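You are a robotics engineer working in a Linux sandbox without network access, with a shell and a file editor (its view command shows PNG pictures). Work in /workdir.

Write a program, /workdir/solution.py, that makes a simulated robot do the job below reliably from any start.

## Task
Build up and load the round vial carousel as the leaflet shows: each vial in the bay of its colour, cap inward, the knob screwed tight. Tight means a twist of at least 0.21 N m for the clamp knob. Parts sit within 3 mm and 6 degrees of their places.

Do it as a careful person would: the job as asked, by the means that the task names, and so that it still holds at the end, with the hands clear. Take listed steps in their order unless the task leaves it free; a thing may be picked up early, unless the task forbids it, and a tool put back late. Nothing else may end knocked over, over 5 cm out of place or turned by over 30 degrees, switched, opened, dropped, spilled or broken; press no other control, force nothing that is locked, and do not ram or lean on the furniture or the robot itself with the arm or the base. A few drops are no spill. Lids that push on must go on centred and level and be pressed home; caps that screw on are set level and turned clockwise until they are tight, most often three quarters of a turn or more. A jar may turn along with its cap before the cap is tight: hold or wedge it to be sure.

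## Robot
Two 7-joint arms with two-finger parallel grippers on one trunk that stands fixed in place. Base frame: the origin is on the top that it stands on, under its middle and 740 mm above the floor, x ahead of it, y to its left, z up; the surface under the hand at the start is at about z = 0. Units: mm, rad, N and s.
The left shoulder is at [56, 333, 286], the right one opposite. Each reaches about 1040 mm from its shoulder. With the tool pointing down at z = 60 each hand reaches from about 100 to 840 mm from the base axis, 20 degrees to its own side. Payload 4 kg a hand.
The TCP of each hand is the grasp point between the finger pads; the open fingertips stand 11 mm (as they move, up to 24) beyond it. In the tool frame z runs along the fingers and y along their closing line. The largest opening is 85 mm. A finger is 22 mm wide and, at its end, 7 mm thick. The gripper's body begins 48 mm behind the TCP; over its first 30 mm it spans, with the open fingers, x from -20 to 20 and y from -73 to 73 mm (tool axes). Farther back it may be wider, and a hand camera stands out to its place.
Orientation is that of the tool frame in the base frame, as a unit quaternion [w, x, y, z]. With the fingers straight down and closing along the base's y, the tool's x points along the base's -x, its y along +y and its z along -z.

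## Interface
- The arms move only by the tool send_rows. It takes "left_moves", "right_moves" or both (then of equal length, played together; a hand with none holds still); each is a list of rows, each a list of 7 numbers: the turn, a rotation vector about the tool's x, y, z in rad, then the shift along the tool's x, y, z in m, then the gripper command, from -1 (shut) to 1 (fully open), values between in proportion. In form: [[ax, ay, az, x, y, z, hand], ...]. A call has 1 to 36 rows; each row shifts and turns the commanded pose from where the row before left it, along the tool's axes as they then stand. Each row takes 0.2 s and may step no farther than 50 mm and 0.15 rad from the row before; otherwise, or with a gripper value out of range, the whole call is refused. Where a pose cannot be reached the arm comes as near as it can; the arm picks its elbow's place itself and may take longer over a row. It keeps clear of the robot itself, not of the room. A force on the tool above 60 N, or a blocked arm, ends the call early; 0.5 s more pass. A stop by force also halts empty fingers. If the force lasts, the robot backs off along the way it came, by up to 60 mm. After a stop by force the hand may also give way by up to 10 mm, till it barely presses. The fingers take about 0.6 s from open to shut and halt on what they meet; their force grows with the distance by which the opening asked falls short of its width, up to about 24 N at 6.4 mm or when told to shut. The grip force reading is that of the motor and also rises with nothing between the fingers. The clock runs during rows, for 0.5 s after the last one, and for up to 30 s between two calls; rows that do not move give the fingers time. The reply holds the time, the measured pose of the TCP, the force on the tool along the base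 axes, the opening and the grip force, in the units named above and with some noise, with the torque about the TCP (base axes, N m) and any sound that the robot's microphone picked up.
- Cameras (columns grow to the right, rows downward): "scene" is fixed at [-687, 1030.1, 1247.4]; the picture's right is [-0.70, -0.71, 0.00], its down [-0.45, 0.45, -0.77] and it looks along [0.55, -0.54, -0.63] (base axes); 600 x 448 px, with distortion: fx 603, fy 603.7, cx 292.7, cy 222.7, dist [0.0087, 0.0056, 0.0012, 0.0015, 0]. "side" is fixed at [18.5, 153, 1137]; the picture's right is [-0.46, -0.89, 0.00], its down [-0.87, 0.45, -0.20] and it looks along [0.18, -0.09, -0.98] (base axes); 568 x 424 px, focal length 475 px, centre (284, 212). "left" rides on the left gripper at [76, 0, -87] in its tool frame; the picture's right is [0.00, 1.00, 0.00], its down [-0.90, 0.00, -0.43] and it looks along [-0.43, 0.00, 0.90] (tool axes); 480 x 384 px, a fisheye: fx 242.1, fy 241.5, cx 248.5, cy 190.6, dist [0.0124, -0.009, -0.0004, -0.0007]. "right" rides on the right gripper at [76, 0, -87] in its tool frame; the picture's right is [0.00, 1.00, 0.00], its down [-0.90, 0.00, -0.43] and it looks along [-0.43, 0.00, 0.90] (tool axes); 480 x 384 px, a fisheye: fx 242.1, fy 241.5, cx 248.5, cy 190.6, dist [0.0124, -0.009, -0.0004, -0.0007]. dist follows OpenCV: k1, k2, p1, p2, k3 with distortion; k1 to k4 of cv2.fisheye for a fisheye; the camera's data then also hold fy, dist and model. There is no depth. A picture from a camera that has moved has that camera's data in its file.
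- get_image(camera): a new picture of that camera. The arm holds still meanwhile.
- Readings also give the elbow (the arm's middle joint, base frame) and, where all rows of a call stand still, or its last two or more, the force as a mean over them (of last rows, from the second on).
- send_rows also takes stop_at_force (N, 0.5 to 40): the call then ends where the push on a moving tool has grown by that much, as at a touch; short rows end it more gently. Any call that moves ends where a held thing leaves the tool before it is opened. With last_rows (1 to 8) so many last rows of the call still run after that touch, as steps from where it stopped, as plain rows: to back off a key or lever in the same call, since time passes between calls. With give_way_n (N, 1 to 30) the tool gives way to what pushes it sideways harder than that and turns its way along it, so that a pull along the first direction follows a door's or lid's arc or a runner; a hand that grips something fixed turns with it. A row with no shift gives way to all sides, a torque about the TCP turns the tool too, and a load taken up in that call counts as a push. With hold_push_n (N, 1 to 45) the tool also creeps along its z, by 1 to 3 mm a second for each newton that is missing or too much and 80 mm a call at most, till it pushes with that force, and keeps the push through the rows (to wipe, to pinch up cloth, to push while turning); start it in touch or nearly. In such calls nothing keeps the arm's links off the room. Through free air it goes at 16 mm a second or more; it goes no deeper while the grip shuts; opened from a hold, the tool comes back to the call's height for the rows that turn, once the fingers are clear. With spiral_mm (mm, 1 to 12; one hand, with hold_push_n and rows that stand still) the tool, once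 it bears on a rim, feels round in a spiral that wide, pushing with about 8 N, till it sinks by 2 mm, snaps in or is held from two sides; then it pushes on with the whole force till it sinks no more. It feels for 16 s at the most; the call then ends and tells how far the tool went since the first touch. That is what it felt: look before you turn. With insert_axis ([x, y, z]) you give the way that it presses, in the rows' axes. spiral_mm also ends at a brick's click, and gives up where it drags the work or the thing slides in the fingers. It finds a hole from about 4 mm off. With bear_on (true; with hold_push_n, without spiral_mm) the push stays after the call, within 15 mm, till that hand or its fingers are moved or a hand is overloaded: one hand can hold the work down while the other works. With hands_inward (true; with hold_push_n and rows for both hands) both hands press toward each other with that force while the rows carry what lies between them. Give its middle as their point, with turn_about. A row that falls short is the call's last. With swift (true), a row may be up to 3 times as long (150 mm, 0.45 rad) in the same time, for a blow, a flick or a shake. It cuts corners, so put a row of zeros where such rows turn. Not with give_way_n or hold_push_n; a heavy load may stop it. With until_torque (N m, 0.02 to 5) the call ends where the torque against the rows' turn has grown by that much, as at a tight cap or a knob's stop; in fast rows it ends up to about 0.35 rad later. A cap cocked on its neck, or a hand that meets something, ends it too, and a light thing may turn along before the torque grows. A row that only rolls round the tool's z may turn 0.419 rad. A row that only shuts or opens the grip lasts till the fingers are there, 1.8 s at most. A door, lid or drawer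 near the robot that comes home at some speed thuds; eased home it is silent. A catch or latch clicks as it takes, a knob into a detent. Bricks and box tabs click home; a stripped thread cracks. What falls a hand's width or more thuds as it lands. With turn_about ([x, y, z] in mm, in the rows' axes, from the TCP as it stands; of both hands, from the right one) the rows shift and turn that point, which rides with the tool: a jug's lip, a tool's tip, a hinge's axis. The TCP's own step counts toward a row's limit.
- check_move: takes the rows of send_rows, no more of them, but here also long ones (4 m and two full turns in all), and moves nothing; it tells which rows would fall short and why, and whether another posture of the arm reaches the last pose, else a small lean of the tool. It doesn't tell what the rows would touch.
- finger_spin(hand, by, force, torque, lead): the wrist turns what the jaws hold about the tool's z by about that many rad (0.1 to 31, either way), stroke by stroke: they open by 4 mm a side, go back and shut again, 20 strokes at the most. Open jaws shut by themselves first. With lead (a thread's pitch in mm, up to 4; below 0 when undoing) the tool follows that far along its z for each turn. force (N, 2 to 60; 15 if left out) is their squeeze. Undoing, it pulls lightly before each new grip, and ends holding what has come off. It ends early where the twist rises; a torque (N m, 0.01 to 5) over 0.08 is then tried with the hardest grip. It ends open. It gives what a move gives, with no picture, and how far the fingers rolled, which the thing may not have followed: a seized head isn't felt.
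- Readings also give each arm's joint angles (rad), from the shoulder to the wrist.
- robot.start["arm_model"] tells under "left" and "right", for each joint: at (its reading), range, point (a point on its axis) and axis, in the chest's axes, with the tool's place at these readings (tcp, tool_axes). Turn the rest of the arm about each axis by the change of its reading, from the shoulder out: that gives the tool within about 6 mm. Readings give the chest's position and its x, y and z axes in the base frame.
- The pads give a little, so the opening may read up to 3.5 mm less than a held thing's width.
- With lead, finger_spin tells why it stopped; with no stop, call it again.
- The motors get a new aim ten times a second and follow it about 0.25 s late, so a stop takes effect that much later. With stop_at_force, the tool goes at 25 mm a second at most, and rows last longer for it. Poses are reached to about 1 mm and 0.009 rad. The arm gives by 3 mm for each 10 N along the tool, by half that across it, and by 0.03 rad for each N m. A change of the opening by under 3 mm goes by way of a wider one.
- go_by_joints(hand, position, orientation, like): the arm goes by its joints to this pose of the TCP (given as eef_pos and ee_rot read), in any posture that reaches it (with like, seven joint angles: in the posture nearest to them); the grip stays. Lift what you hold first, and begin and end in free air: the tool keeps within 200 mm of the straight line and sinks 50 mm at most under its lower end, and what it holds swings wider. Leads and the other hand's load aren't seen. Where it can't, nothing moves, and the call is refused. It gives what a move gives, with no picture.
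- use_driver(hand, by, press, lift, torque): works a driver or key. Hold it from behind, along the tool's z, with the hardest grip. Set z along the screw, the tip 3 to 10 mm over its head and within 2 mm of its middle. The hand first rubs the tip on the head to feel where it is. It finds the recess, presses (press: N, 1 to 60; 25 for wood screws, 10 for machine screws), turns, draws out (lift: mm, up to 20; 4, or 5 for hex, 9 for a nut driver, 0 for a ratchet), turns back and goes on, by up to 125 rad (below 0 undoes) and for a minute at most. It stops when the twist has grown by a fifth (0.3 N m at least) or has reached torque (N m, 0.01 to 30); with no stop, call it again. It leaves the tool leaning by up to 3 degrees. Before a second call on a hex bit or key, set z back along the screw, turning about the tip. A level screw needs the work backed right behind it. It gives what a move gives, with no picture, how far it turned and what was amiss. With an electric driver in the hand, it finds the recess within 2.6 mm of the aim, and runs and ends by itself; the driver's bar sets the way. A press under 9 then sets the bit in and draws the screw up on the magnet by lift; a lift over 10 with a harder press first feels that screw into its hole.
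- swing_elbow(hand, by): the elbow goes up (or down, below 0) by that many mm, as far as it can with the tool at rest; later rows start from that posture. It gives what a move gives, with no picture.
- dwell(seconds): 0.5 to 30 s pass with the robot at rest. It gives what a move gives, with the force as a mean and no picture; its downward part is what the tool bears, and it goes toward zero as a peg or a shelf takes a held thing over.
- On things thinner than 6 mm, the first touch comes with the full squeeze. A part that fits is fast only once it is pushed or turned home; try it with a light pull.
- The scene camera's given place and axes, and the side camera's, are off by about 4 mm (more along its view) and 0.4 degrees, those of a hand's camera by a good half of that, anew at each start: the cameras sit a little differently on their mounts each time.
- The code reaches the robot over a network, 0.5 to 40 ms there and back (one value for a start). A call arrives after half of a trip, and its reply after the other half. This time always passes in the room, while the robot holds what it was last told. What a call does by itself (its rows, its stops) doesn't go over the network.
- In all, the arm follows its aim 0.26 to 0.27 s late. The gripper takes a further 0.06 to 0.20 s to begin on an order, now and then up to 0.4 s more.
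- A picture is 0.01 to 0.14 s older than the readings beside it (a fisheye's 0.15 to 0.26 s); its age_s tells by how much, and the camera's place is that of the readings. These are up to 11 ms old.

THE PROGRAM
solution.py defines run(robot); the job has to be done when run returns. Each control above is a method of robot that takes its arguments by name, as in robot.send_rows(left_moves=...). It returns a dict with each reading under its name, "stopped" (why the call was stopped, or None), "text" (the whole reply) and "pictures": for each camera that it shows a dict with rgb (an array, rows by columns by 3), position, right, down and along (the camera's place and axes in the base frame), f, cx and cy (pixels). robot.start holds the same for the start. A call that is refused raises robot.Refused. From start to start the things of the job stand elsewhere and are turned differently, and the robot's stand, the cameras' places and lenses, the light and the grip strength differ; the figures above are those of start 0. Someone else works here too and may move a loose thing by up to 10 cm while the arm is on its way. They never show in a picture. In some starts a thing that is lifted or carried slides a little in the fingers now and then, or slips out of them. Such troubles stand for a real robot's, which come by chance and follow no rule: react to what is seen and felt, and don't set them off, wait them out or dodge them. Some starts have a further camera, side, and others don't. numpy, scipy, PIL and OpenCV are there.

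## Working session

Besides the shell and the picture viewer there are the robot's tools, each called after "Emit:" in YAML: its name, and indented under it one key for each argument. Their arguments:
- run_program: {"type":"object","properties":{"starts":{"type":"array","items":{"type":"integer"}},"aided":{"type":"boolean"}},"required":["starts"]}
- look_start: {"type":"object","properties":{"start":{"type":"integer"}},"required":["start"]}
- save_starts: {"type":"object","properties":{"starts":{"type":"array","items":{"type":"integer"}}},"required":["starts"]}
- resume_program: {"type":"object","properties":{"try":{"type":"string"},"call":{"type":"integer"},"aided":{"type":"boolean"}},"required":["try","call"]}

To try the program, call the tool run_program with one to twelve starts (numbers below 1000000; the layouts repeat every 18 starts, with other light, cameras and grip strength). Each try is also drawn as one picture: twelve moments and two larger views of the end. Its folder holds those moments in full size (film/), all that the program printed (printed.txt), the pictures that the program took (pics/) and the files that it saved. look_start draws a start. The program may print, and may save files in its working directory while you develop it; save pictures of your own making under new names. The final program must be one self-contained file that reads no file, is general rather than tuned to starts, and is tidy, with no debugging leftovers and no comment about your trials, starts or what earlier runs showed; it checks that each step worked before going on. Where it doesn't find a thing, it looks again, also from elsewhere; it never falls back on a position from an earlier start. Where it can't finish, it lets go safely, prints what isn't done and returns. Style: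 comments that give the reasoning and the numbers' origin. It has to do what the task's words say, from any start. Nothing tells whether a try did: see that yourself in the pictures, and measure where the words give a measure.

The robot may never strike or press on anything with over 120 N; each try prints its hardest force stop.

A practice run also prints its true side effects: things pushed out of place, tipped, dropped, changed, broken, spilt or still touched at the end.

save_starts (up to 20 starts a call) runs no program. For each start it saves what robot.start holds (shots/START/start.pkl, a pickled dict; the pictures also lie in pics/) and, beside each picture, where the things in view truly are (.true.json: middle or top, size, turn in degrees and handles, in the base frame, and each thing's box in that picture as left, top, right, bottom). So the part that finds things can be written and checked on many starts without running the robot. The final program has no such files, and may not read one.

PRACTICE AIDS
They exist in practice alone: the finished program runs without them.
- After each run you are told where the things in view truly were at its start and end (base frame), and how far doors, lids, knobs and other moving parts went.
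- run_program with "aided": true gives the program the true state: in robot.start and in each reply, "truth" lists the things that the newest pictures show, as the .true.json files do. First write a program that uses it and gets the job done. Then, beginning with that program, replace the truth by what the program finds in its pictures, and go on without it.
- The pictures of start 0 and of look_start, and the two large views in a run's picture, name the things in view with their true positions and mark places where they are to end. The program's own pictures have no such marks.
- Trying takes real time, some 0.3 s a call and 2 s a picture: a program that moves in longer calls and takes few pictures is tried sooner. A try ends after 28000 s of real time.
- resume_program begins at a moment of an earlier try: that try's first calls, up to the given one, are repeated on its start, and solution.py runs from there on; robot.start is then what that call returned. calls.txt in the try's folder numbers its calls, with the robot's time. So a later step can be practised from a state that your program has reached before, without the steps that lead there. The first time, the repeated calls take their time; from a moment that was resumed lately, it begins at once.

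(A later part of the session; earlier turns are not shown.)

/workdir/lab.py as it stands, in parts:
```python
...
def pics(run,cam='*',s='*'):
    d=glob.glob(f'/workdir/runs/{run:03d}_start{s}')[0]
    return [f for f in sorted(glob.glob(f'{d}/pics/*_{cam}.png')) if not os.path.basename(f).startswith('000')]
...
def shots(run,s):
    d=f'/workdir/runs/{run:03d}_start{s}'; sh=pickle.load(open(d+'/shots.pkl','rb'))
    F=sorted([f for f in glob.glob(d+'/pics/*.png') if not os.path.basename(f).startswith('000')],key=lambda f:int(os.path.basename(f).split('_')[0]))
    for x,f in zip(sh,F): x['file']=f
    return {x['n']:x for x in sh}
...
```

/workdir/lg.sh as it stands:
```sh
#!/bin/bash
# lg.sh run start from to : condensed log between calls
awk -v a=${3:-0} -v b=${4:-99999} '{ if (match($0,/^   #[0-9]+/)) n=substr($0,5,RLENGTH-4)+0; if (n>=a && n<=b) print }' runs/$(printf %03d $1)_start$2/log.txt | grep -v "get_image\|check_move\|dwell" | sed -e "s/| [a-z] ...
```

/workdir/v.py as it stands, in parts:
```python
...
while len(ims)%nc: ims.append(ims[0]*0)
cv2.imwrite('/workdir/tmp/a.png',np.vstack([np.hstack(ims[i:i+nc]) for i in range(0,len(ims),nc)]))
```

Emit:
run_program:
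  starts: [8,15,16,17,5,6,7,14,12,13,21,22]
  aided: true

```text
start 8: the program ran to its end; ended at 1800 s after 793 calls; force stops 0; side effects: none; picture: runs/021_start8/film.png
truly, at the start (base frame, mm): bay fin middle [233.0, 356.0, 22.0], turned -90.0 degrees; bay fin middle [267.0, 356.0, 22.0], turned -90.0 degrees; bay fin middle [301.0, 356.0, 22.0], turned -90.0 degrees; bay fin middle [335.0, 356.0, 22.0], turned -90.0 degrees; bay fin middle [369.0, 356.0, 22.0], turned -90.0 degrees; bay fin middle [403.0, 356.0, 22.0], turned -90.0 degrees; bay fin middle [437.0, 356.0, 22.0], turned -90.0 degrees; bay fin middle [471.0, 356.0, 22.0], turned -90.0 degrees; end stop middle [125.0, 23.0, 17.0], turned 14.0 degrees; end stop middle [273.0, 246.0, 17.0], turned 62.0 degrees; end stop middle [140.0, 216.0, 17.0], turned 78.0 degrees; end stop middle [462.0, 274.0, 17.0], turned -82.0 degrees; orange cap vial middle [333.0, -205.0, 27.0], turned -180.0 degrees; purple cap vial middle [231.0, -206.0, 27.0], turned 1.0 degrees; teal cap vial middle [383.0, -205.0, 27.0], turned -180.0 degrees; pink cap vial middle [281.0, -206.0, 27.0], turned 1.0 degrees
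truly, at the end (base frame, mm): bay fin middle [253.0, 96.0, 38.0], turned -179.0 degrees; bay fin middle [254.0, 28.0, 38.0], turned -179.0 degrees; bay fin middle [385.0, 162.0, 38.0], turned 91.0 degrees; bay fin middle [317.0, 162.0, 38.0], turned 91.0 degrees; bay fin middle [319.0, -37.0, 38.0], turned -89.0 degrees; bay fin middle [387.0, -35.0, 38.0], turned -89.0 degrees; bay fin middle [451.0, 31.0, 38.0], turned 1.0 degrees; bay fin middle [450.0, 97.0, 38.0], turned 1.0 degrees; end stop middle [353.0, -67.0, 38.0], turned -89.0 degrees; end stop middle [222.0, 62.0, 38.0], turned -179.0 degrees; end stop middle [350.0, 193.0, 38.0], turned 91.0 degrees; end stop middle [482.0, 64.0, 38.0], turned -179.0 degrees; orange cap vial middle [352.0, -28.0, 39.0], turned 1.0 degrees; purple cap vial middle [442.0, 64.0, 39.0], turned -89.0 degrees; teal cap vial middle [352.0, 154.0, 39.0], turned -179.0 degrees; pink cap vial middle [261.0, 61.0, 39.0], turned 91.0 degrees
[336] The fin at the pink bay is not clearly in its seat.
[649] Trouble: the collar is no longer in its place
[649] Trouble: the left arm has no free way
[649] Trouble: the left arm has no free way
[649] Trouble: the left arm has no free way
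[649] Trouble: the left arm has no free way
[649] Trouble: the left arm has no free way
[649] Trouble: the left arm has no free way
[649] Trouble: the left arm has no free way
[649] Trouble: the left arm has no free way
[649] Trouble: the left arm has no free way
[793] The carousel is loaded and its knob is tight.
calls 793 robot time 1800 real 2907

start 15: the program ran to its end; ended at 1493 s after 711 calls; force stops 0; side effects: none; picture: runs/021_start15/film.png
truly, at the start (base frame, mm): bay fin middle [233.0, 456.0, 22.0], turned -90.0 degrees; bay fin middle [267.0, 456.0, 22.0], turned -90.0 degrees; bay fin middle [301.0, 456.0, 22.0], turned -90.0 degrees; bay fin middle [335.0, 456.0, 22.0], turned -90.0 degrees; bay fin middle [369.0, 456.0, 22.0], turned -90.0 degrees; bay fin middle [403.0, 456.0, 22.0], turned -90.0 degrees; bay fin middle [437.0, 456.0, 22.0], turned -90.0 degrees; bay fin middle [471.0, 456.0, 22.0], turned -90.0 degrees; end stop middle [157.0, 404.0, 17.0], turned 104.0 degrees; end stop middle [134.0, 197.0, 17.0], turned -132.0 degrees; end stop middle [309.0, 352.0, 17.0], turned -117.0 degrees; end stop middle [423.0, 378.0, 17.0], turned 68.0 degrees; orange cap vial middle [255.0, -154.0, 27.0], turned -158.0 degrees; purple cap vial middle [160.0, -192.0, 27.0], turned 22.0 degrees; teal cap vial middle [302.0, -135.0, 27.0], turned -158.0 degrees; pink cap vial middle [207.0, -173.0, 27.0], turned 22.0 degrees
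truly, at the end (base frame, mm): bay fin middle [251.0, 195.0, 38.0], turned -178.0 degrees; bay fin middle [254.0, 127.0, 38.0], turned -178.0 degrees; bay fin middle [315.0, 261.0, 38.0], turned 92.0 degrees; bay fin middle [380.0, 263.0, 38.0], turned 92.0 degrees; bay fin middle [321.0, 64.0, 38.0], turned -88.0 degrees; bay fin middle [387.0, 66.0, 38.0], turned -88.0 degrees; bay fin middle [451.0, 133.0, 38.0], turned 2.0 degrees; bay fin middle [449.0, 201.0, 38.0], turned 2.0 degrees; end stop middle [347.0, 294.0, 38.0], turned 92.0 degrees; end stop middle [222.0, 160.0, 38.0], turned 2.0 degrees; end stop middle [355.0, 33.0, 38.0], turned 92.0 degrees; end stop middle [481.0, 168.0, 38.0], turned 2.0 degrees; orange cap vial middle [353.0, 74.0, 39.0], turned 2.0 degrees; purple cap vial middle [440.0, 167.0, 39.0], turned -88.0 degrees; teal cap vial middle [349.0, 254.0, 39.0], turned -178.0 degrees; pink cap vial middle [262.0, 160.0, 39.0], turned 92.0 degrees
[711] The carousel is loaded and its knob is tight.
calls 711 robot time 1493 real 2456

start 16: the program ran to its end; ended at 1704 s after 769 calls; force stops 0; side effects: none; picture: runs/021_start16/film.png
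truly, at the start (base frame, mm): bay fin middle [233.0, 356.0, 22.0], turned -90.0 degrees; bay fin middle [267.0, 356.0, 22.0], turned -90.0 degrees; bay fin middle [301.0, 356.0, 22.0], turned -90.0 degrees; bay fin middle [335.0, 356.0, 22.0], turned -90.0 degrees; bay fin middle [369.0, 356.0, 22.0], turned -90.0 degrees; bay fin middle [403.0, 356.0, 22.0], turned -90.0 degrees; bay fin middle [437.0, 356.0, 22.0], turned -90.0 degrees; bay fin middle [471.0, 356.0, 22.0], turned -90.0 degrees; end stop middle [136.0, 189.0, 17.0], turned 129.0 degrees; end stop middle [551.0, 366.0, 17.0], turned 144.0 degrees; end stop middle [366.0, 266.0, 17.0], turned 60.0 degrees; end stop middle [450.0, 290.0, 17.0], turned -91.0 degrees; orange cap vial middle [317.0, -271.0, 27.0], turned -180.0 degrees; purple cap vial middle [215.0, -272.0, 27.0], turned 0.0 degrees; teal cap vial middle [367.0, -271.0, 27.0], turned -180.0 degrees; pink cap vial middle [265.0, -272.0, 27.0], turned 0.0 degrees
truly, at the end (base frame, mm): bay fin middle [249.0, 86.0, 38.0], turned -175.0 degrees; bay fin middle [256.0, 19.0, 38.0], turned -175.0 degrees; bay fin middle [374.0, 165.0, 38.0], turned 95.0 degrees; bay fin middle [308.0, 158.0, 38.0], turned 95.0 degrees; bay fin middle [326.0, -40.0, 38.0], turned -85.0 degrees; bay fin middle [394.0, -32.0, 38.0], turned -85.0 degrees; bay fin middle [453.0, 38.0, 38.0], turned 5.0 degrees; bay fin middle [446.0, 106.0, 38.0], turned 5.0 degrees; end stop middle [338.0, 192.0, 38.0], turned 95.0 degrees; end stop middle [480.0, 75.0, 38.0], turned -175.0 degrees; end stop middle [363.0, -67.0, 38.0], turned -85.0 degrees; end stop middle [221.0, 50.0, 38.0], turned 5.0 degrees; orange cap vial middle [359.0, -28.0, 39.0], turned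 5.0 degrees; purple cap vial middle [440.0, 72.0, 39.0], turned -85.0 degrees; teal cap vial middle [343.0, 153.0, 39.0], turned -175.0 degrees; pink cap vial middle [262.0, 53.0, 39.0], turned 95.0 degrees
[365] Trouble: the end stop at the orange bay would not go in
[769] The carousel is loaded and its knob is tight.
calls 769 robot time 1704 real 2745

start 17: the program ran to its end; ended at 1710 s after 723 calls; force stops 0; side effects: none; picture: runs/021_start17/film.png
truly, at the start (base frame, mm): bay fin middle [238.0, 351.0, 22.0], turned -92.0 degrees; bay fin middle [272.0, 350.0, 22.0], turned -92.0 degrees; bay fin middle [306.0, 348.0, 22.0], turned -92.0 degrees; bay fin middle [340.0, 347.0, 22.0], turned -92.0 degrees; bay fin middle [374.0, 346.0, 22.0], turned -92.0 degrees; bay fin middle [408.0, 344.0, 22.0], turned -92.0 degrees; bay fin middle [442.0, 343.0, 22.0], turned -92.0 degrees; bay fin middle [476.0, 342.0, 22.0], turned -92.0 degrees; end stop middle [153.0, -24.0, 17.0], turned -153.0 degrees; end stop middle [289.0, 245.0, 17.0], turned -137.0 degrees; end stop middle [433.0, 248.0, 17.0], turned -67.0 degrees; end stop middle [586.0, 375.0, 17.0], turned 130.0 degrees; orange cap vial middle [270.0, -177.0, 27.0], turned 157.0 degrees; purple cap vial middle [176.0, -137.0, 27.0], turned -23.0 degrees; teal cap vial middle [316.0, -196.0, 27.0], turned 157.0 degrees; pink cap vial middle [222.0, -156.0, 27.0], turned -23.0 degrees
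truly, at the end (base frame, mm): bay fin middle [254.0, 94.0, 38.0], turned 180.0 degrees; bay fin middle [253.0, 29.0, 38.0], turned 180.0 degrees; bay fin middle [387.0, 161.0, 38.0], turned 90.0 degrees; bay fin middle [319.0, 161.0, 38.0], turned 90.0 degrees; bay fin middle [319.0, -37.0, 38.0], turned -90.0 degrees; bay fin middle [385.0, -37.0, 38.0], turned -90.0 degrees; bay fin middle [451.0, 28.0, 38.0], turned 0.0 degrees; bay fin middle [452.0, 94.0, 38.0], turned 0.0 degrees; end stop middle [351.0, -69.0, 38.0], turned 90.0 degrees; end stop middle [222.0, 62.0, 38.0], turned 0.0 degrees; end stop middle [482.0, 61.0, 38.0], turned 0.0 degrees; end stop middle [353.0, 192.0, 38.0], turned 90.0 degrees; orange cap vial middle [351.0, -29.0, 39.0], turned 0.0 degrees; purple cap vial middle [443.0, 62.0, 39.0], turned -90.0 degrees; teal cap vial middle [353.0, 153.0, 39.0], turned 180.0 degrees; pink cap vial middle [261.0, 62.0, 39.0], turned 90.0 degrees
[571] Trouble: the collar is no longer in its place
[723] The carousel is loaded and its knob is tight.
calls 723 robot time 1710 real 2800

start 5: the program ran to its end; ended at 1565 s after 730 calls; force stops 0; side effects: none; picture: runs/021_start5/film.png
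truly, at the start (base frame, mm): bay fin middle [205.0, 345.0, 22.0], turned -92.0 degrees; bay fin middle [239.0, 344.0, 22.0], turned -92.0 degrees; bay fin middle [273.0, 343.0, 22.0], turned -92.0 degrees; bay fin middle [307.0, 341.0, 22.0], turned -92.0 degrees; bay fin middle [341.0, 340.0, 22.0], turned -92.0 degrees; bay fin middle [375.0, 339.0, 22.0], turned -92.0 degrees; bay fin middle [409.0, 338.0, 22.0], turned -92.0 degrees; bay fin middle [443.0, 337.0, 22.0], turned -92.0 degrees; end stop middle [162.0, 134.0, 17.0], turned -6.0 degrees; end stop middle [564.0, 325.0, 17.0], turned 42.0 degrees; end stop middle [451.0, 232.0, 17.0], turned -91.0 degrees; end stop middle [534.0, 277.0, 17.0], turned -89.0 degrees; orange cap vial middle [341.0, -221.0, 27.0], turned -172.0 degrees; purple cap vial middle [240.0, -235.0, 27.0], turned 8.0 degrees; teal cap vial middle [391.0, -215.0, 27.0], turned -172.0 degrees; pink cap vial middle [289.0, -228.0, 27.0], turned 8.0 degrees
truly, at the end (base frame, mm): bay fin middle [252.0, 93.0, 38.0], turned -179.0 degrees; bay fin middle [252.0, 27.0, 38.0], turned -179.0 degrees; bay fin middle [382.0, 163.0, 38.0], turned 91.0 degrees; bay fin middle [315.0, 161.0, 38.0], turned 91.0 degrees; bay fin middle [320.0, -37.0, 38.0], turned -89.0 degrees; bay fin middle [387.0, -35.0, 38.0], turned -89.0 degrees; bay fin middle [450.0, 30.0, 38.0], turned 1.0 degrees; bay fin middle [449.0, 99.0, 38.0], turned 1.0 degrees; end stop middle [221.0, 60.0, 38.0], turned 1.0 degrees; end stop middle [481.0, 65.0, 38.0], turned -179.0 degrees; end stop middle [349.0, 193.0, 38.0], turned 92.0 degrees; end stop middle [353.0, -68.0, 38.0], turned 91.0 degrees; orange cap vial middle [352.0, -26.0, 39.0], turned 1.0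 degrees; purple cap vial middle [442.0, 64.0, 39.0], turned -89.0 degrees; teal cap vial middle [349.0, 152.0, 39.0], turned 1.0 degrees; pink cap vial middle [261.0, 62.0, 39.0], turned 91.0 degrees
[730] The carousel is loaded and its knob is tight.
calls 730 robot time 1564 real 2687

start 6: the program ran to its end; ended at 1983 s after 871 calls; force stops 0; side effects: none; picture: runs/021_start6/film.png
truly, at the start (base frame, mm): bay fin middle [235.0, 355.0, 22.0], turned -91.0 degrees; bay fin middle [269.0, 354.0, 22.0], turned -91.0 degrees; bay fin middle [303.0, 353.0, 22.0], turned -91.0 degrees; bay fin middle [337.0, 353.0, 22.0], turned -91.0 degrees; bay fin middle [371.0, 352.0, 22.0], turned -91.0 degrees; bay fin middle [405.0, 351.0, 22.0], turned -91.0 degrees; bay fin middle [439.0, 351.0, 22.0], turned -91.0 degrees; bay fin middle [473.0, 350.0, 22.0], turned -91.0 degrees; end stop middle [266.0, 251.0, 17.0], turned 32.0 degrees; end stop middle [345.0, 252.0, 17.0], turned 142.0 degrees; end stop middle [146.0, 87.0, 17.0], turned -108.0 degrees; end stop middle [463.0, 249.0, 17.0], turned -51.0 degrees; orange cap vial middle [335.0, -267.0, 27.0], turned -176.0 degrees; purple cap vial middle [233.0, -274.0, 27.0], turned 4.0 degrees; teal cap vial middle [385.0, -264.0, 27.0], turned -176.0 degrees; pink cap vial middle [283.0, -271.0, 27.0], turned 4.0 degrees
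truly, at the end (base frame, mm): bay fin middle [249.0, 86.0, 38.0], turned -175.0 degrees; bay fin middle [256.0, 20.0, 38.0], turned -175.0 degrees; bay fin middle [375.0, 164.0, 38.0], turned 95.0 degrees; bay fin middle [308.0, 158.0, 38.0], turned 95.0 degrees; bay fin middle [326.0, -39.0, 38.0], turned -85.0 degrees; bay fin middle [394.0, -33.0, 38.0], turned -85.0 degrees; bay fin middle [453.0, 37.0, 38.0], turned 5.0 degrees; bay fin middle [447.0, 105.0, 38.0], turned 5.0 degrees; end stop middle [221.0, 51.0, 38.0], turned -175.0 degrees; end stop middle [363.0, -67.0, 38.0], turned -85.0 degrees; end stop middle [340.0, 191.0, 38.0], turned -85.0 degrees; end stop middle [481.0, 74.0, 38.0], turned -175.0 degrees; orange cap vial middle [359.0, -28.0, 39.0], turned 5.0 degrees; purple cap vial middle [441.0, 71.0, 39.0], turned -85.0 degrees; teal cap vial middle [343.0, 153.0, 39.0], turned 5.0 degrees; pink cap vial middle [262.0, 54.0, 39.0], turned 95.0 degrees
[256] Trouble: the fin has slipped
[258] Trouble: the right arm did not arrive: stopped (right hand): the held thing left the tool; the commanded pose is now the measured one
[452] Trouble: the end stop at the pink bay would not go in
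[775] Trouble: the knob is no longer in its place
[794] Trouble: the right arm has no free way
[871] The carousel is loaded and its knob is tight.
calls 871 robot time 1983 real 3294

start 7: the program ran to its end; ended at 1900 s after 893 calls; force stops 0; side effects: none; picture: runs/021_start7/film.png
truly, at the start (base frame, mm): bay fin middle [233.0, 456.0, 22.0], turned -90.0 degrees; bay fin middle [267.0, 456.0, 22.0], turned -90.0 degrees; bay fin middle [301.0, 456.0, 22.0], turned -90.0 degrees; bay fin middle [335.0, 456.0, 22.0], turned -90.0 degrees; bay fin middle [369.0, 456.0, 22.0], turned -90.0 degrees; bay fin middle [403.0, 456.0, 22.0], turned -90.0 degrees; bay fin middle [437.0, 456.0, 22.0], turned -90.0 degrees; bay fin middle [471.0, 456.0, 22.0], turned -90.0 degrees; end stop middle [161.0, 363.0, 17.0], turned 168.0 degrees; end stop middle [152.0, 251.0, 17.0], turned 146.0 degrees; end stop middle [105.0, 426.0, 17.0], turned 126.0 degrees; end stop middle [555.0, 451.0, 17.0], turned 30.0 degrees; orange cap vial middle [290.0, -63.0, 27.0], turned -172.0 degrees; purple cap vial middle [189.0, -78.0, 27.0], turned 8.0 degrees; teal cap vial middle [339.0, -56.0, 27.0], turned -172.0 degrees; pink cap vial middle [238.0, -71.0, 27.0], turned 8.0 degrees
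truly, at the end (base frame, mm): bay fin middle [253.0, 197.0, 38.0], turned 180.0 degrees; bay fin middle [253.0, 129.0, 38.0], turned 180.0 degrees; bay fin middle [318.0, 263.0, 38.0], turned 90.0 degrees; bay fin middle [385.0, 262.0, 38.0], turned 90.0 degrees; bay fin middle [319.0, 64.0, 38.0], turned -90.0 degrees; bay fin middle [450.0, 196.0, 38.0], turned 0.0 degrees; bay fin middle [384.0, 64.0, 38.0], turned -90.0 degrees; bay fin middle [450.0, 129.0, 38.0], turned 0.0 degrees; end stop middle [482.0, 163.0, 38.0], turned 0.0 degrees; end stop middle [351.0, 33.0, 38.0], turned 90.0 degrees; end stop middle [221.0, 163.0, 38.0], turned 0.0 degrees; end stop middle [352.0, 293.0, 38.0], turned -90.0 degrees; orange cap vial middle [351.0, 74.0, 39.0], turned 0.0 degrees; purple cap vial middle [443.0, 164.0, 39.0], turned -90.0 degrees; teal cap vial middle [353.0, 252.0, 39.0], turned 180.0 degrees; pink cap vial middle [261.0, 164.0, 39.0], turned 90.0 degrees
[57] Trouble: the fin could not be lifted
[475] Trouble: the end stop at the purple bay would not go in
[772] Trouble: the spider is no longer in its place
[893] The carousel is loaded and its knob is tight.
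calls 893 robot time 1900 real 3152

start 14: the program ran to its end; ended at 2655 s after 1045 calls; force stops 0; side effects: none; picture: runs/021_start14/film.png
truly, at the start (base frame, mm): bay fin middle [233.0, 356.0, 22.0], turned -90.0 degrees; bay fin middle [267.0, 356.0, 22.0], turned -90.0 degrees; bay fin middle [301.0, 356.0, 22.0], turned -90.0 degrees; bay fin middle [335.0, 356.0, 22.0], turned -90.0 degrees; bay fin middle [369.0, 356.0, 22.0], turned -90.0 degrees; bay fin middle [403.0, 356.0, 22.0], turned -90.0 degrees; bay fin middle [437.0, 356.0, 22.0], turned -90.0 degrees; bay fin middle [471.0, 356.0, 22.0], turned -90.0 degrees; end stop middle [211.0, 249.0, 17.0], turned 100.0 degrees; end stop middle [91.0, 98.0, 17.0], turned 123.0 degrees; end stop middle [353.0, 275.0, 17.0], turned -102.0 degrees; end stop middle [577.0, 380.0, 17.0], turned -151.0 degrees; orange cap vial middle [267.0, -281.0, 27.0], turned 171.0 degrees; purple cap vial middle [166.0, -266.0, 27.0], turned -8.0 degrees; teal cap vial middle [316.0, -288.0, 27.0], turned 171.0 degrees; pink cap vial middle [215.0, -273.0, 27.0], turned -8.0 degrees
truly, at the end (base frame, mm): bay fin middle [252.0, 27.0, 38.0], turned -179.0 degrees; bay fin middle [252.0, 93.0, 38.0], turned -179.0 degrees; bay fin middle [383.0, 163.0, 38.0], turned 91.0 degrees; bay fin middle [315.0, 161.0, 38.0], turned 91.0 degrees; bay fin middle [449.0, 99.0, 38.0], turned 1.0 degrees; bay fin middle [319.0, -37.0, 38.0], turned -89.0 degrees; bay fin middle [387.0, -35.0, 38.0], turned -89.0 degrees; bay fin middle [450.0, 32.0, 38.0], turned 1.0 degrees; end stop middle [481.0, 66.0, 38.0], turned 1.0 degrees; end stop middle [354.0, -68.0, 38.0], turned -89.0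 degrees; end stop middle [221.0, 60.0, 38.0], turned 2.0 degrees; end stop middle [348.0, 193.0, 38.0], turned 91.0 degrees; orange cap vial middle [353.0, -28.0, 39.0], turned 1.0 degrees; purple cap vial middle [441.0, 66.0, 39.0], turned -89.0 degrees; teal cap vial middle [348.0, 152.0, 39.0], turned 1.0 degrees; pink cap vial middle [260.0, 61.0, 39.0], turned -89.0 degrees
[59] Trouble: the fin could not be lifted
[233] The fin at the purple bay is not clearly in its seat.
[564] Trouble: the right arm did not arrive: stopped (right hand): the held thing left the tool; the commanded pose is now the measured one
[1045] The carousel is loaded and its knob is tight.
calls 1045 robot time 2655 real 3867

start 12: the program ran to its end; ended at 1636 s after 754 calls; force stops 0; side effects: none; picture: runs/021_start12/film.png
truly, at the start (base frame, mm): bay fin middle [220.0, 737.0, 22.0], turned -92.0 degrees; bay fin middle [254.0, 735.0, 22.0], turned -92.0 degrees; bay fin middle [288.0, 734.0, 22.0], turned -92.0 degrees; bay fin middle [322.0, 733.0, 22.0], turned -92.0 degrees; bay fin middle [356.0, 731.0, 22.0], turned -92.0 degrees; bay fin middle [390.0, 730.0, 22.0], turned -92.0 degrees; bay fin middle [424.0, 729.0, 22.0], turned -92.0 degrees; bay fin middle [458.0, 727.0, 22.0], turned -92.0 degrees; end stop middle [84.0, 757.0, 17.0], turned 42.0 degrees; end stop middle [184.0, 451.0, 17.0], turned -177.0 degrees; end stop middle [163.0, 615.0, 17.0], turned 180.0 degrees; end stop middle [226.0, 654.0, 17.0], turned 95.0 degrees; orange cap vial middle [245.0, 124.0, 27.0], turned 165.0 degrees; purple cap vial middle [146.0, 150.0, 27.0], turned -15.0 degrees; teal cap vial middle [293.0, 111.0, 27.0], turned 165.0 degrees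; pink cap vial middle [195.0, 137.0, 27.0], turned -15.0 degrees
truly, at the end (base frame, mm): bay fin middle [326.0, 362.0, 38.0], turned -85.0 degrees; bay fin middle [250.0, 488.0, 38.0], turned -175.0 degrees; bay fin middle [452.0, 437.0, 38.0], turned 5.0 degrees; bay fin middle [255.0, 423.0, 38.0], turned -175.0 degrees; bay fin middle [378.0, 564.0, 38.0], turned 95.0 degrees; bay fin middle [392.0, 367.0, 38.0], turned -86.0 degrees; bay fin middle [310.0, 559.0, 38.0], turned 95.0 degrees; bay fin middle [447.0, 504.0, 38.0], turned 5.0 degrees; end stop middle [341.0, 592.0, 38.0], turned 95.0 degrees; end stop middle [222.0, 453.0, 38.0], turned -175.0 degrees; end stop middle [362.0, 333.0, 38.0], turned 95.0 degrees; end stop middle [481.0, 473.0, 38.0], turned -175.0 degrees; orange cap vial middle [359.0, 372.0, 39.0], turned 4.0 degrees; purple cap vial middle [442.0, 470.0, 39.0], turned -85.0 degrees; teal cap vial middle [345.0, 554.0, 39.0], turned -175.0 degrees; pink cap vial middle [261.0, 456.0, 39.0], turned 95.0 degrees
[754] The carousel is loaded and its knob is tight.
calls 754 robot time 1636 real 2835

start 13: the program ran to its end; ended at 1652 s after 711 calls; force stops 0; side effects: none; picture: runs/021_start13/film.png
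truly, at the start (base frame, mm): bay fin middle [196.0, 355.0, 22.0], turned -89.0 degrees; bay fin middle [230.0, 356.0, 22.0], turned -89.0 degrees; bay fin middle [264.0, 357.0, 22.0], turned -89.0 degrees; bay fin middle [298.0, 357.0, 22.0], turned -89.0 degrees; bay fin middle [332.0, 358.0, 22.0], turned -89.0 degrees; bay fin middle [366.0, 358.0, 22.0], turned -89.0 degrees; bay fin middle [400.0, 359.0, 22.0], turned -89.0 degrees; bay fin middle [434.0, 359.0, 22.0], turned -89.0 degrees; end stop middle [165.0, 259.0, 17.0], turned -25.0 degrees; end stop middle [438.0, 246.0, 17.0], turned 127.0 degrees; end stop middle [379.0, 251.0, 17.0], turned 31.0 degrees; end stop middle [495.0, 319.0, 17.0], turned -90.0 degrees; orange cap vial middle [274.0, -274.0, 27.0], turned 161.0 degrees; purple cap vial middle [177.0, -241.0, 27.0], turned -19.0 degrees; teal cap vial middle [321.0, -291.0, 27.0], turned 161.0 degrees; pink cap vial middle [224.0, -257.0, 27.0], turned -19.0 degrees
truly, at the end (base frame, mm): bay fin middle [253.0, 94.0, 38.0], turned -179.0 degrees; bay fin middle [254.0, 27.0, 38.0], turned -179.0 degrees; bay fin middle [385.0, 162.0, 38.0], turned 91.0 degrees; bay fin middle [317.0, 160.0, 38.0], turned 91.0 degrees; bay fin middle [322.0, -37.0, 38.0], turned -89.0 degrees; bay fin middle [388.0, -35.0, 38.0], turned -89.0 degrees; bay fin middle [452.0, 32.0, 38.0], turned 1.0 degrees; bay fin middle [451.0, 98.0, 38.0], turned 1.0 degrees; end stop middle [350.0, 193.0, 38.0], turned 91.0 degrees; end stop middle [483.0, 65.0, 38.0], turned 1.0 degrees; end stop middle [355.0, -68.0, 38.0], turned -89.0 degrees; end stop middle [223.0, 60.0, 38.0], turned 1.0 degrees; orange cap vial middle [353.0, -29.0, 39.0], turned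 1.0 degrees; purple cap vial middle [444.0, 65.0, 39.0], turned -89.0 degrees; teal cap vial middle [352.0, 154.0, 39.0], turned -179.0 degrees; pink cap vial middle [262.0, 60.0, 39.0], turned 91.0 degrees
[711] The carousel is loaded and its knob is tight.
calls 711 robot time 1652 real 2751

start 21: the program ran to its end; ended at 1826 s after 862 calls; force stops 0; side effects: none; picture: runs/021_start21/film.png
truly, at the start (base frame, mm): bay fin middle [233.0, 406.0, 22.0], turned -90.0 degrees; bay fin middle [267.0, 406.0, 22.0], turned -90.0 degrees; bay fin middle [301.0, 406.0, 22.0], turned -90.0 degrees; bay fin middle [335.0, 406.0, 22.0], turned -90.0 degrees; bay fin middle [369.0, 406.0, 22.0], turned -90.0 degrees; bay fin middle [403.0, 406.0, 22.0], turned -90.0 degrees; bay fin middle [437.0, 406.0, 22.0], turned -90.0 degrees; bay fin middle [471.0, 406.0, 22.0], turned -90.0 degrees; end stop middle [83.0, 63.0, 17.0], turned -48.0 degrees; end stop middle [44.0, 198.0, 17.0], turned 113.0 degrees; end stop middle [617.0, 399.0, 17.0], turned -92.0 degrees; end stop middle [452.0, 311.0, 17.0], turned -119.0 degrees; orange cap vial middle [337.0, -190.0, 27.0], turned 170.0 degrees; purple cap vial middle [237.0, -172.0, 27.0], turned -10.0 degrees; teal cap vial middle [386.0, -199.0, 27.0], turned 170.0 degrees; pink cap vial middle [286.0, -181.0, 27.0], turned -10.0 degrees
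truly, at the end (base frame, mm): bay fin middle [251.0, 139.0, 38.0], turned -176.0 degrees; bay fin middle [311.0, 210.0, 38.0], turned 94.0 degrees; bay fin middle [255.0, 72.0, 38.0], turned -176.0 degrees; bay fin middle [378.0, 214.0, 38.0], turned 94.0 degrees; bay fin middle [324.0, 11.0, 38.0], turned -86.0 degrees; bay fin middle [392.0, 16.0, 38.0], turned -86.0 degrees; bay fin middle [453.0, 85.0, 38.0], turned 4.0 degrees; bay fin middle [449.0, 152.0, 38.0], turned 4.0 degrees; end stop middle [359.0, -18.0, 38.0], turned 94.0 degrees; end stop middle [222.0, 104.0, 38.0], turned 4.0 degrees; end stop middle [482.0, 121.0, 38.0], turned 4.0 degrees; end stop middle [344.0, 242.0, 38.0], turned -86.0 degrees; orange cap vial middle [358.0, 23.0, 39.0], turned 4.0 degrees; purple cap vial middle [441.0, 118.0, 39.0], turned -86.0 degrees; teal cap vial middle [347.0, 202.0, 39.0], turned -177.0 degrees; pink cap vial middle [262.0, 106.0, 39.0], turned 94.0 degrees
[401] Trouble: the end stop at the orange bay would not go in
[558] Trouble: the end stop at the pink bay would not go in
[862] The carousel is loaded and its knob is tight.
calls 862 robot time 1826 real 3101

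start 22: the program ran to its end; ended at 1908 s after 820 calls; force stops 0; side effects: none; picture: runs/021_start22/film.png
truly, at the start (base frame, mm): bay fin middle [207.0, 358.0, 22.0], turned -91.0 degrees; bay fin middle [241.0, 358.0, 22.0], turned -91.0 degrees; bay fin middle [275.0, 357.0, 22.0], turned -91.0 degrees; bay fin middle [309.0, 357.0, 22.0], turned -91.0 degrees; bay fin middle [343.0, 356.0, 22.0], turned -91.0 degrees; bay fin middle [377.0, 355.0, 22.0], turned -91.0 degrees; bay fin middle [411.0, 355.0, 22.0], turned -91.0 degrees; bay fin middle [445.0, 354.0, 22.0], turned -91.0 degrees; end stop middle [83.0, 95.0, 17.0], turned -157.0 degrees; end stop middle [402.0, 259.0, 17.0], turned -70.0 degrees; end stop middle [157.0, 158.0, 17.0], turned 62.0 degrees; end stop middle [475.0, 265.0, 17.0], turned 156.0 degrees; orange cap vial middle [300.0, -262.0, 27.0], turned -162.0 degrees; purple cap vial middle [203.0, -293.0, 27.0], turned 18.0 degrees; teal cap vial middle [348.0, -247.0, 27.0], turned -162.0 degrees; pink cap vial middle [250.0, -278.0, 27.0], turned 18.0 degrees
truly, at the end (base frame, mm): bay fin middle [251.0, 90.0, 38.0], turned -177.0 degrees; bay fin middle [255.0, 24.0, 38.0], turned -177.0 degrees; bay fin middle [380.0, 162.0, 38.0], turned 93.0 degrees; bay fin middle [314.0, 159.0, 38.0], turned 93.0 degrees; bay fin middle [323.0, -39.0, 38.0], turned -87.0 degrees; bay fin middle [390.0, -35.0, 38.0], turned -87.0 degrees; bay fin middle [452.0, 33.0, 38.0], turned 3.0 degrees; bay fin middle [449.0, 100.0, 38.0], turned 3.0 degrees; end stop middle [358.0, -67.0, 38.0], turned 93.0 degrees; end stop middle [222.0, 55.0, 38.0], turned -178.0 degrees; end stop middle [345.0, 191.0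, 38.0], turned 93.0 degrees; end stop middle [482.0, 69.0, 38.0], turned -177.0 degrees; orange cap vial middle [356.0, -27.0, 39.0], turned 3.0 degrees; purple cap vial middle [442.0, 67.0, 39.0], turned -87.0 degrees; teal cap vial middle [348.0, 152.0, 39.0], turned -177.0 degrees; pink cap vial middle [261.0, 58.0, 39.0], turned 93.0 degrees
[174] The fin at the purple bay is not clearly in its seat.
[198] The fin at the purple bay is not clearly in its seat.
[707] Trouble: the right arm did not arrive: stopped (right hand): the held thing left the tool; the commanded pose is now the measured one
[820] The carousel is loaded and its knob is tight.
calls 820 robot time 1908 real 3111
```

```bash
cd /workdir; export OMP_NUM_THREADS=1 OPENBLAS_NUM_THREADS=1; cat > endv.py <<'E'
import sys,glob,cv2,os,numpy as np
# endv.py RUN [starts]: one of the last pictures of each try
run=int(sys.argv[1]); D=[f'/workdir/runs/{run:03d}_start{s}' for s in sys.argv[2:]] or sorted(glob.glob(f'/workdir/runs/{run:03d}_start*'),key=lambda d:int(d.split('start')[1])); ims=[]
for d in D:
    F=sorted(glob.glob(d+'/pics/*.png'),key=lambda f:int(os.path.basename(f).split('_')[0]))
    im=cv2.resize(cv2.imread(F[-2])[0:290,85:415],None,fx=1.25,fy=1.25,interpolation=cv2.INTER_CUBIC); cv2.putText(im,d.split('start')[1],(5,24),0,0.8,(0,255,255),2); ims.append(im)
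while len(ims)%4: ims.append(ims[0]*0)
cv2.imwrite('/workdir/tmp/a.png',np.vstack([np.hstack(ims[i:i+4]) for i in range(0,len(ims),4)]))
E
python3 endv.py 21; for s in 5 6 7 8 12 13 14 15 16 17 21 22; do echo -n "$s: "; grep finger_spin runs/021_start$s/log.txt | sed -e 's/.*} p\[\([^]]*\)\].* T\[\([^]]*\)\].*fingers rolled: \([0-9.]*\).*strokes: [0-9]*/z\1 r\3/' | tr -s ' ' | cut -c1-150 | tr '\n' ';'; echo; done
```

```text
5: z351.5 62.2 102. r13.963;z351.1 62.3 101.1 r12.566;z351.3 63.6 98.8 r11.432 | stopped: the twist at the wrist rose to the torque asked for;
6: z351.7 62. 101.6 r14.137;z351.7 62.4 99.7 r12.566;z350.7 61.5 98.4 r10.978 | stopped: the twist at the wrist rose to the torque asked for;
7: z351.1 163.4 100. r17.977;z352.2 164. 98.3 r12.566;z351.4 163. 97.2 r7.4 | stopped: the twist at the wrist rose to the torque asked for;
8: z351.3 62. 101.2 r13.963;z351.1 62.9 99.4 r12.566;z351.2 62.4 98.6 r11.432 | stopped: the twist at the wrist rose to the torque asked for;
12: z352.3 462.4 100.6 r17.977;z351.5 462. 99.6 r13.963;z351.7 462.2 100. r5.603 | stopped: the twist at the wrist rose to the torque asked for;
13: z352.2 62.3 100.4 r17.977;z352.3 62.9 98.5 r12.915;z352.1 63.4 98.7 r6.946 | stopped: the twist at the wrist rose to the torque asked for;
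14: z351.3 62. 101.6 r13.963;z351.3 63. 99.6 r12.566;z350.9 62.4 98.3 r11.432 | stopped: the twist at the wrist rose to the torque asked for;
15: z351. 163.5 101.8 r13.963;z351.3 163.2 99.6 r12.566;z351.9 163.8 98.6 r10.996 | stopped: the twist at the wrist rose to the torque asked for;
16: z350.9 63.6 101.5 r14.137;z350.9 62.3 99.8 r12.566;z351.3 63.1 99.2 r11.432 | stopped: the twist at the wrist rose to the torque asked for;
17: z351.6 62. 100.4 r17.977;z352.4 62.6 99.7 r12.915;z351.4 61.7 99.4 r6.946 | stopped: the twist at the wrist rose to the torque asked for;
21: z351.4 112. 101.4 r13.963;z351.7 112.4 98.9 r12.566;z351.8 112.4 96.8 r10.978 | stopped: the twist at the wrist rose to the torque asked for;
22: z352. 62.1 101.3 r17.977;z351.6 62.2 99.4 r13.09;z351.7 61.9 99.6 r6.493 | stopped: the twist at the wrist rose to the torque asked for;
```

View /workdir/tmp/a.png

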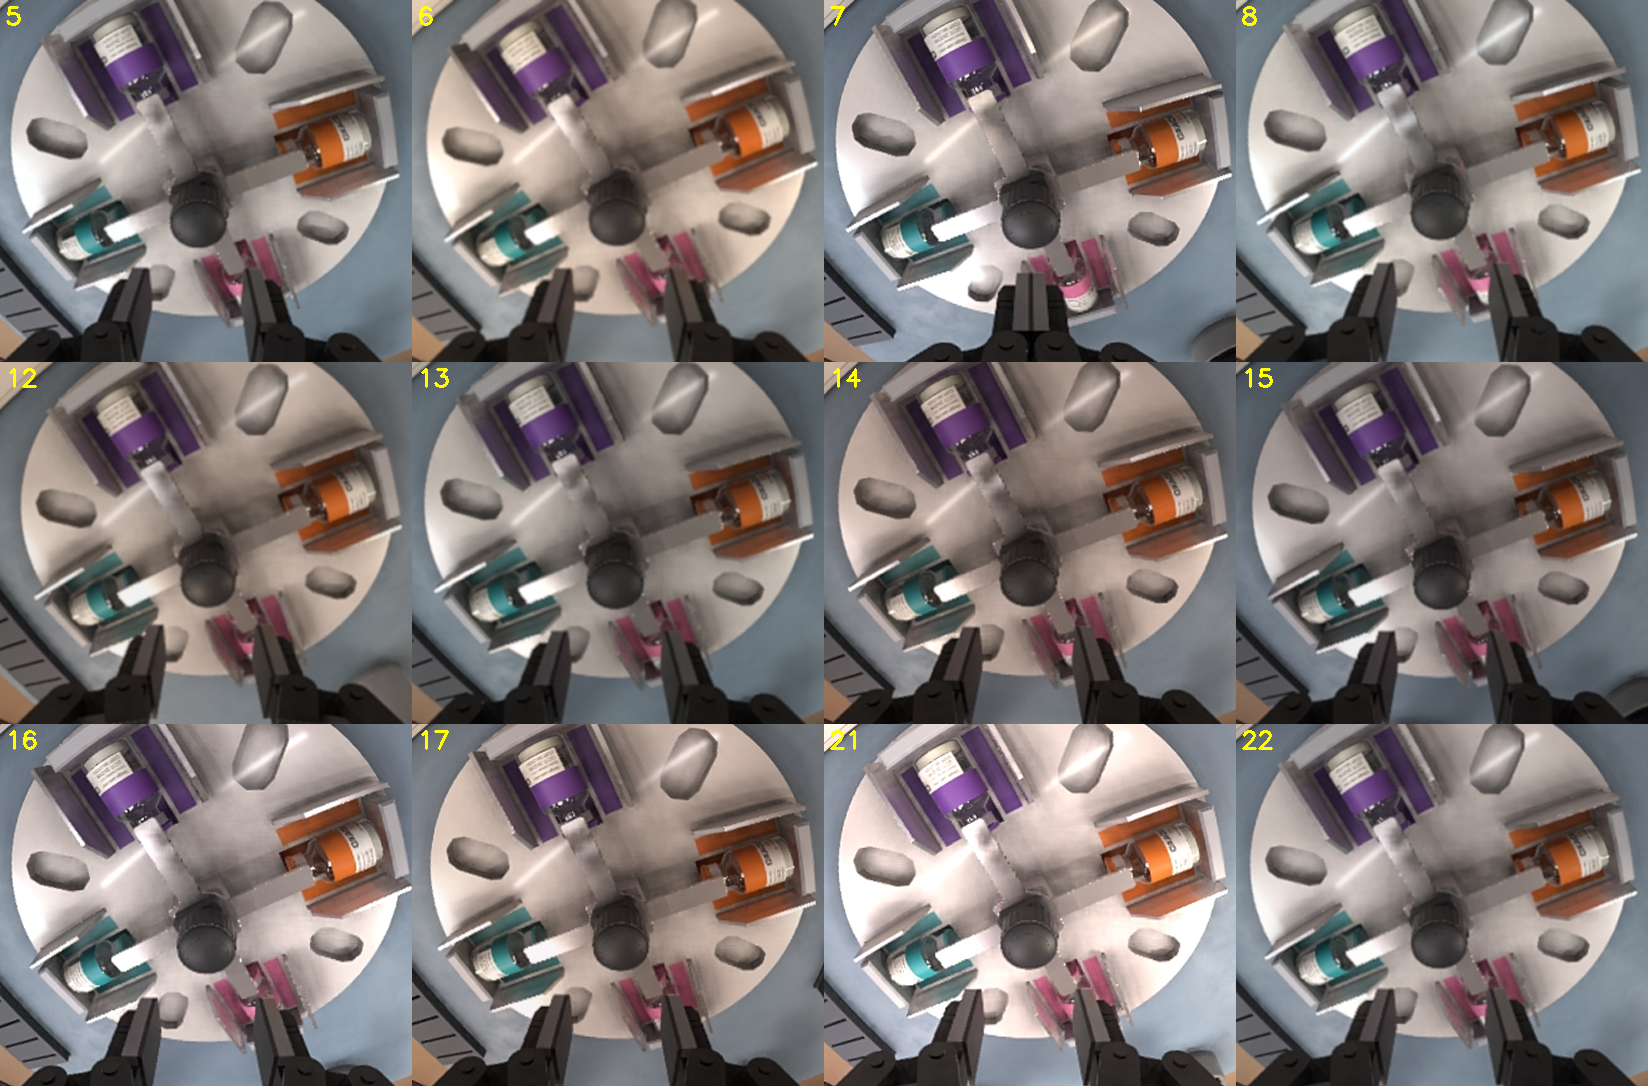

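```bash
cd /workdir; for s in 5 6 7 8 12 13 14 15 16 17 21 22; do echo -n "$s: "; grep INSPECT runs/021_start$s/log.txt | awk '{printf "%s%s ", (substr($2,1,2)!=p? "|" substr($2,1,2) " ":""), substr($NF,3); p=substr($2,1,2)}'; echo; done; grep -h "FALLEN" runs/021_start*/log.txt | cut -c1-200
```

```text
5: |fi 62 38 68 46 74 51 60 41 59 37 53 35 46 37 57 38 |en 63 62 63 67 |pu 57 46 |te 65 50 |pi 58 48 |or 64 46 |co 58 |sp 72 |kn 59 
6: |fi 55 32 54 37 68 47 52 28 64 37 63 38 65 47 65 52 |en 65 67 54 65 |pu 57 48 |te 58 50 |pi 58 47 |or 63 48 |co 61 |sp 70 |kn 52 
7: |fi 67 44 74 50 67 43 27 24 38 31 70 44 63 39 69 46 |en 47 64 66 66 |pu 63 48 |te 62 49 |pi 61 47 |or 63 49 |co 62 |sp 75 |kn 53 
8: |fi 61 37 56 43 70 47 62 37 58 40 67 54 63 40 32 32 |en 64 65 63 64 |pu 60 43 |te 58 50 |pi 59 49 |or 61 48 |co 57 |sp 74 |kn 60 
12: |fi 58 35 54 36 55 37 62 40 56 33 61 47 56 37 48 33 |en 57 60 58 63 |pu 59 49 |te 60 47 |pi 55 42 |or 61 49 |co 62 |sp 69 |kn 56 
13: |fi 57 32 57 22 68 47 51 37 63 41 63 44 62 36 62 44 |en 61 62 55 62 |pu 48 40 |te 58 42 |pi 56 42 |or 66 48 |co 61 |sp 68 |kn 56 
14: |fi 30 37 73 50 61 42 65 38 64 41 65 55 37 33 62 34 |en 71 65 60 67 |pu 57 47 |te 62 48 |pi 64 51 |or 60 51 |co 60 |sp 74 |kn 56 
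15: |fi 61 35 61 38 72 54 59 39 56 40 30 20 56 33 63 43 |en 63 63 57 64 |pu 59 44 |te 60 46 |pi 60 46 |or 66 49 |co 60 |sp 72 |kn 55 
16: |fi 68 43 65 43 76 50 62 31 69 42 62 53 60 40 57 43 |en 69 65 56 68 |pu 61 45 |te 65 49 |pi 66 46 |or 68 51 |co 64 |sp 72 |kn 56 
17: |fi 55 30 53 36 69 46 57 34 65 43 70 54 66 39 62 42 |en 59 68 48 60 |pu 56 38 |te 55 47 |pi 56 44 |or 62 51 |co 62 |sp 75 |kn 55 
21: |fi 62 36 60 39 43 31 58 28 62 45 59 41 67 42 38 36 |en 50 66 59 65 |pu 59 46 |te 64 47 |pi 61 46 |or 62 50 |co 61 |sp 75 |kn 58 
22: |fi 27 28 37 38 73 53 64 43 65 40 59 34 63 39 57 42 |en 62 65 66 66 |pu 60 45 |te 60 51 |pi 60 51 |or 62 48 |co 65 |sp 74 |kn 57 
FALLEN fin[369.9 356.3   4.8 -89.8]~1 middle [369.6 356.5  21.8] truth ('bay fin', [369.0, 357.0, 22.0], -90.0, 0)
FALLEN fin[234.2 354.8   5.4 -90. ]~7 middle [236.3 354.9  22.2] truth ('bay fin', [236.0, 356.0, 22.0], -90.0, 7)
FALLEN collar[157.3 195.   -1.2 155.6] middle [157.2 194.9   8.8] truth ('bay fin', [253.0, 96.0, 38.0], -180.0, 0)
FALLEN fin[450.   96.2  21.1   0.3] middle [450.   96.2  38.1] truth ('bay fin', [451.0, 96.0, 38.0], 0.0, 5)
FALLEN fin[450.3  30.2  21.1   0.2] middle [450.3  30.2  38.1] truth ('bay fin', [451.0, 31.0, 38.0], 0.0, 4)
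FALLEN spider[ 491.3 -200.2    1.   -57.1] middle [ 491.3 -200.2    8. ] truth ('end stop', [360.0, -67.0, 38.0], 94.0, 0)
FALLEN fin[304.1 352.5   4.2 -91. ]~1 middle [303.8 352.5  21.2] truth ('bay fin', [304.0, 353.0, 22.0], -91.0, 0)
FALLEN knob[  25.7 -121.8   -0.  -134.2] middle [  25.7 -121.8   11. ] truth ('end stop', [222.0, 53.0, 38.0], -176.0, 0)
FALLEN fin[404.4 455.4   4.5 -89.9]~1 middle [404.1 455.5  21.5] truth ('bay fin', [404.0, 456.0, 22.0], -90.0, 0)
FALLEN spider[ 463.4 -190.7    0.6  129.1] middle [ 463.4 -190.7    7.6] truth ('end stop', [352.0, 32.0, 38.0], 90.0, 0)
FALLEN fin[ 251.6   93.6   21.1 -179.4] middle [251.6  93.6  38.1] truth ('bay fin', [252.0, 95.0, 38.0], -179.0, 5)
FALLEN collar[180.1 -61.2   0.  102.9] middle [180.1 -61.2  10. ] truth ('bay fin', [253.0, 27.0, 38.0], -179.0, 5)
```

```bash
cd /workdir; W=150 ./lg.sh 21 16 325 366
```

```text
 #325 t654 {R1} p[355.2 -67.4 104.1] F[ 0. 0.4 -0.7] T[ 4. 1. -2.] w11.9 g35.9
 #326 t656 {R5, f5} p[354.8 -67.2 80.4] F[-0.7 0.6 -0.2] T[-2. 2. 0.] w11.9 g35.8
 #327 t659 {R12, f3.5} p[355.3 -67.1 65.2] F[ 2. 0.6 -1.7] T[ 4. -11. -1.] w11.9 g35.5 | row 12 TOUCH
 #328 t661 {R6, push4.0} p[354.7 -67.2 61.1] F[1. 1.3 4.6] T[ 2. -14. -1.] w11.9 g35.5 
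> scrape right [1. 0. 0.] 8
 #329 t663 {R7, push4.0} p[354.8 -67. 61.1] F[ 0.8 -0.4 2.9] T[ -1. -10. -2.] w11.9 g36.0 
 #330 t665 {R7, push4.0} p[355. -67.1 61.2] F[-0.3 0.8 4. ] T[ 5. -5. -5.] w11.9 g35.5 
 #331 t667 {R8, push4.0} p[355.2 -67. 61.2] F[-1.2 0.5 3.7] T[-1. -4. -1.] w11.9 g35.9 
 #332 t669 {R8, push4.0} p[355.4 -67.1 61. ] F[-2.2 1.1 3.9] T[ 5. -4. -4.] w11.9 g35.5 
 #333 t671 {R7, push4.0} p[355.9 -67.2 61.1] F[-2.5 0.4 1.9] T[3. 2. 1.] w11.9 g35.4 
 #334 t673 {R8, push4.0} p[356.7 -67.3 61. ] F[-3.5 -0.1 2.5] T[1. 4. 0.] w11.9 g35.9 
 #335 t675 {R8, push4.0} p[357.5 -67.3 61.2] F[-2.9 1.1 4.7] T[ 7. -1. 3.] w11.9 g35.5 
 #336 t677 {R8, push4.0} p[358.7 -67.2 61.2] F[-3.2 1. 2.4] T[1. 4. 6.] w11.9 g35.8 
 #337 t679 {R7, push4.0} p[358.8 -67.2 61.2] F[-4. 0. 4.3] T[ 3. -1. 8.] w11.9 g35.7 
 #338 t681 {R8, push4.0} p[359.7 -67.3 61.3] F[-2.9 0.7 1.7] T[ 4. 0. 16.] w11.9 g35.7 
< scrape = False
< lower = False
 #339 t683 {R6} p[359. -66.5 104.8] F[ 0.4 -0.1 -0.3] T[ 0. 2. -1.] w11.9 g35.6
 HELD end stop off [ 0.3 -0.6 -1.5] tilt 5 yaw 0
 see_disc True [353. 63.3 0. 2.1]
> lower right end stop at the orange bay 1
 #342 t685 {R2} p[355. -68.7 104.4] F[-0.8 0.7 -1. ] T[ 2. -2. 1.] w11.9 g35.7
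 #343 t687 {R6, f5} p[355.1 -69.1 79.1] F[ 0.9 0.7 -0.4] T[1. 2. 5.] w11.9 g36.0
 #344 t690 {R12, f3.5} p[356.8 -67.8 67. ] F[-0.5 -0.2 0.3] T[ 5. 2. -3.] w11.9 g36.2 | row 11 TOUCH
 #345 t691 {R6, push4.0} p[356.5 -68. 67. ] F[-0.6 2.7 4. ] T[11. 10. -3.] w11.9 g36.0 
> scrape right [-0. 1. 0.] 4.50
 #346 t693 {R7, push4.0} p[356.6 -67.9 67. ] F[-0.1 0.8 1.5] T[ 4. 7. -3.] w11.9 g35.7 
 #347 t695 {R7, push4.0} p[356.8 -67.8 66.9] F[0. 0.1 4.4] T[ 0. 16. 0.] w11.9 g36.3 
 #348 t697 {R7, push4.0} p[356.7 -67.2 66.7] F[ 0.7 -0.9 4.3] T[0. 9. 6.] w11.9 g35.6 
 #349 t699 {R8, push4.0} p[356.8 -66.9 66.7] F[-0.2 -1.2 3. ] T[-5. 10. 0.] w11.9 g35.5 
 #350 t701 {R7, push4.0} p[356.7 -66.9 66.7] F[ 0.5 -2. 3.5] T[-11. 2. 1.] w11.9 g35.6 
 #351 t703 {R7, push4.0} p[356.7 -66.7 66.7] F[ 0.7 -2.2 3.7] T[-11. 12. 0.] w11.9 g35.9 
< scrape = False
< lower = False
 #352 t704 {R5} p[356.5 -68. 99.6] F[0.8 0. 0.2] T[1. 1. 0.] w11.9 g35.7
 HELD end stop off [ 1.1 0.5 -2.5] tilt 5 yaw 0
 see_disc True [352.8 63.1 0. 2.1]
> lower right end stop at the orange bay 2
 #355 t707 {R2} p[361.1 -70.3 99.1] F[ 1.2 0.4 -0.2] T[-3. 2. -2.] w11.9 g35.5
 #356 t708 {R6, f5} p[361.7 -70. 74.5] F[-0.2 0.5 -0.2] T[1. 1. 2.] w11.9 g36.0
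 #357 t710 {R12, f3.5} p[361.8 -70. 71.1] F[ 0.8 -0.8 0.6] T[-1. -3. -2.] w11.9 g35.6 | row 5 TOUCH
 #358 t711 {R6, push4.0} p[362.1 -70. 70.9] F[0.5 1.1 4.2] T[ 0. -14. 2.] w11.9 g35.8 
> scrape right [-0. 1. 0.] 4.50
 #359 t713 {R7, push4.0} p[361.3 -69. 70.9] F[ 0.7 -1.4 2.9] T[ -8. -10. -4.] w11.9 g36.1 
 #360 t716 {R8, push4.0} p[361.5 -67.8 70.8] F[ 0.6 -0.4 5.6] T[ -3. -10. -3.] w11.9 g35.9 
 #361 t718 {R8, push4.0} p[361.7 -67.6 70.9] F[-0.2 -0.1 2.3] T[-6. -8. 0.] w11.9 g35.8 
 #362 t720 {R7, push4.0} p[361.7 -66.8 70.7] F[-0.1 -1.7 5.9] T[ -7. -15. -4.] w11.9 g35.5 
 #363 t722 {R8, push4.0} p[361.5 -65.8 70.9] F[-0.7 -1.4 3.4] T[ 1. -10. -4.] w11.9 g35.7 
 #364 t724 {R8, push4.0} p[361.7 -64.2 70.7] F[0.6 0.5 4.2] T[ 1. -12. -3.] w11.9 g35.6 
< scrape = False
< lower = False
 #365 t725 {R4} p[362.2 -63.7 99.5] F[ 0.5 -1.1 0.3] T[-2. -2. 1.] w11.9 g36.1
PRINT Trouble: the end stop at the orange bay would not go in
> recover the end stop at the orange bay would not go in
> set_down right [162.8 -51.9 0. 0. ]
```

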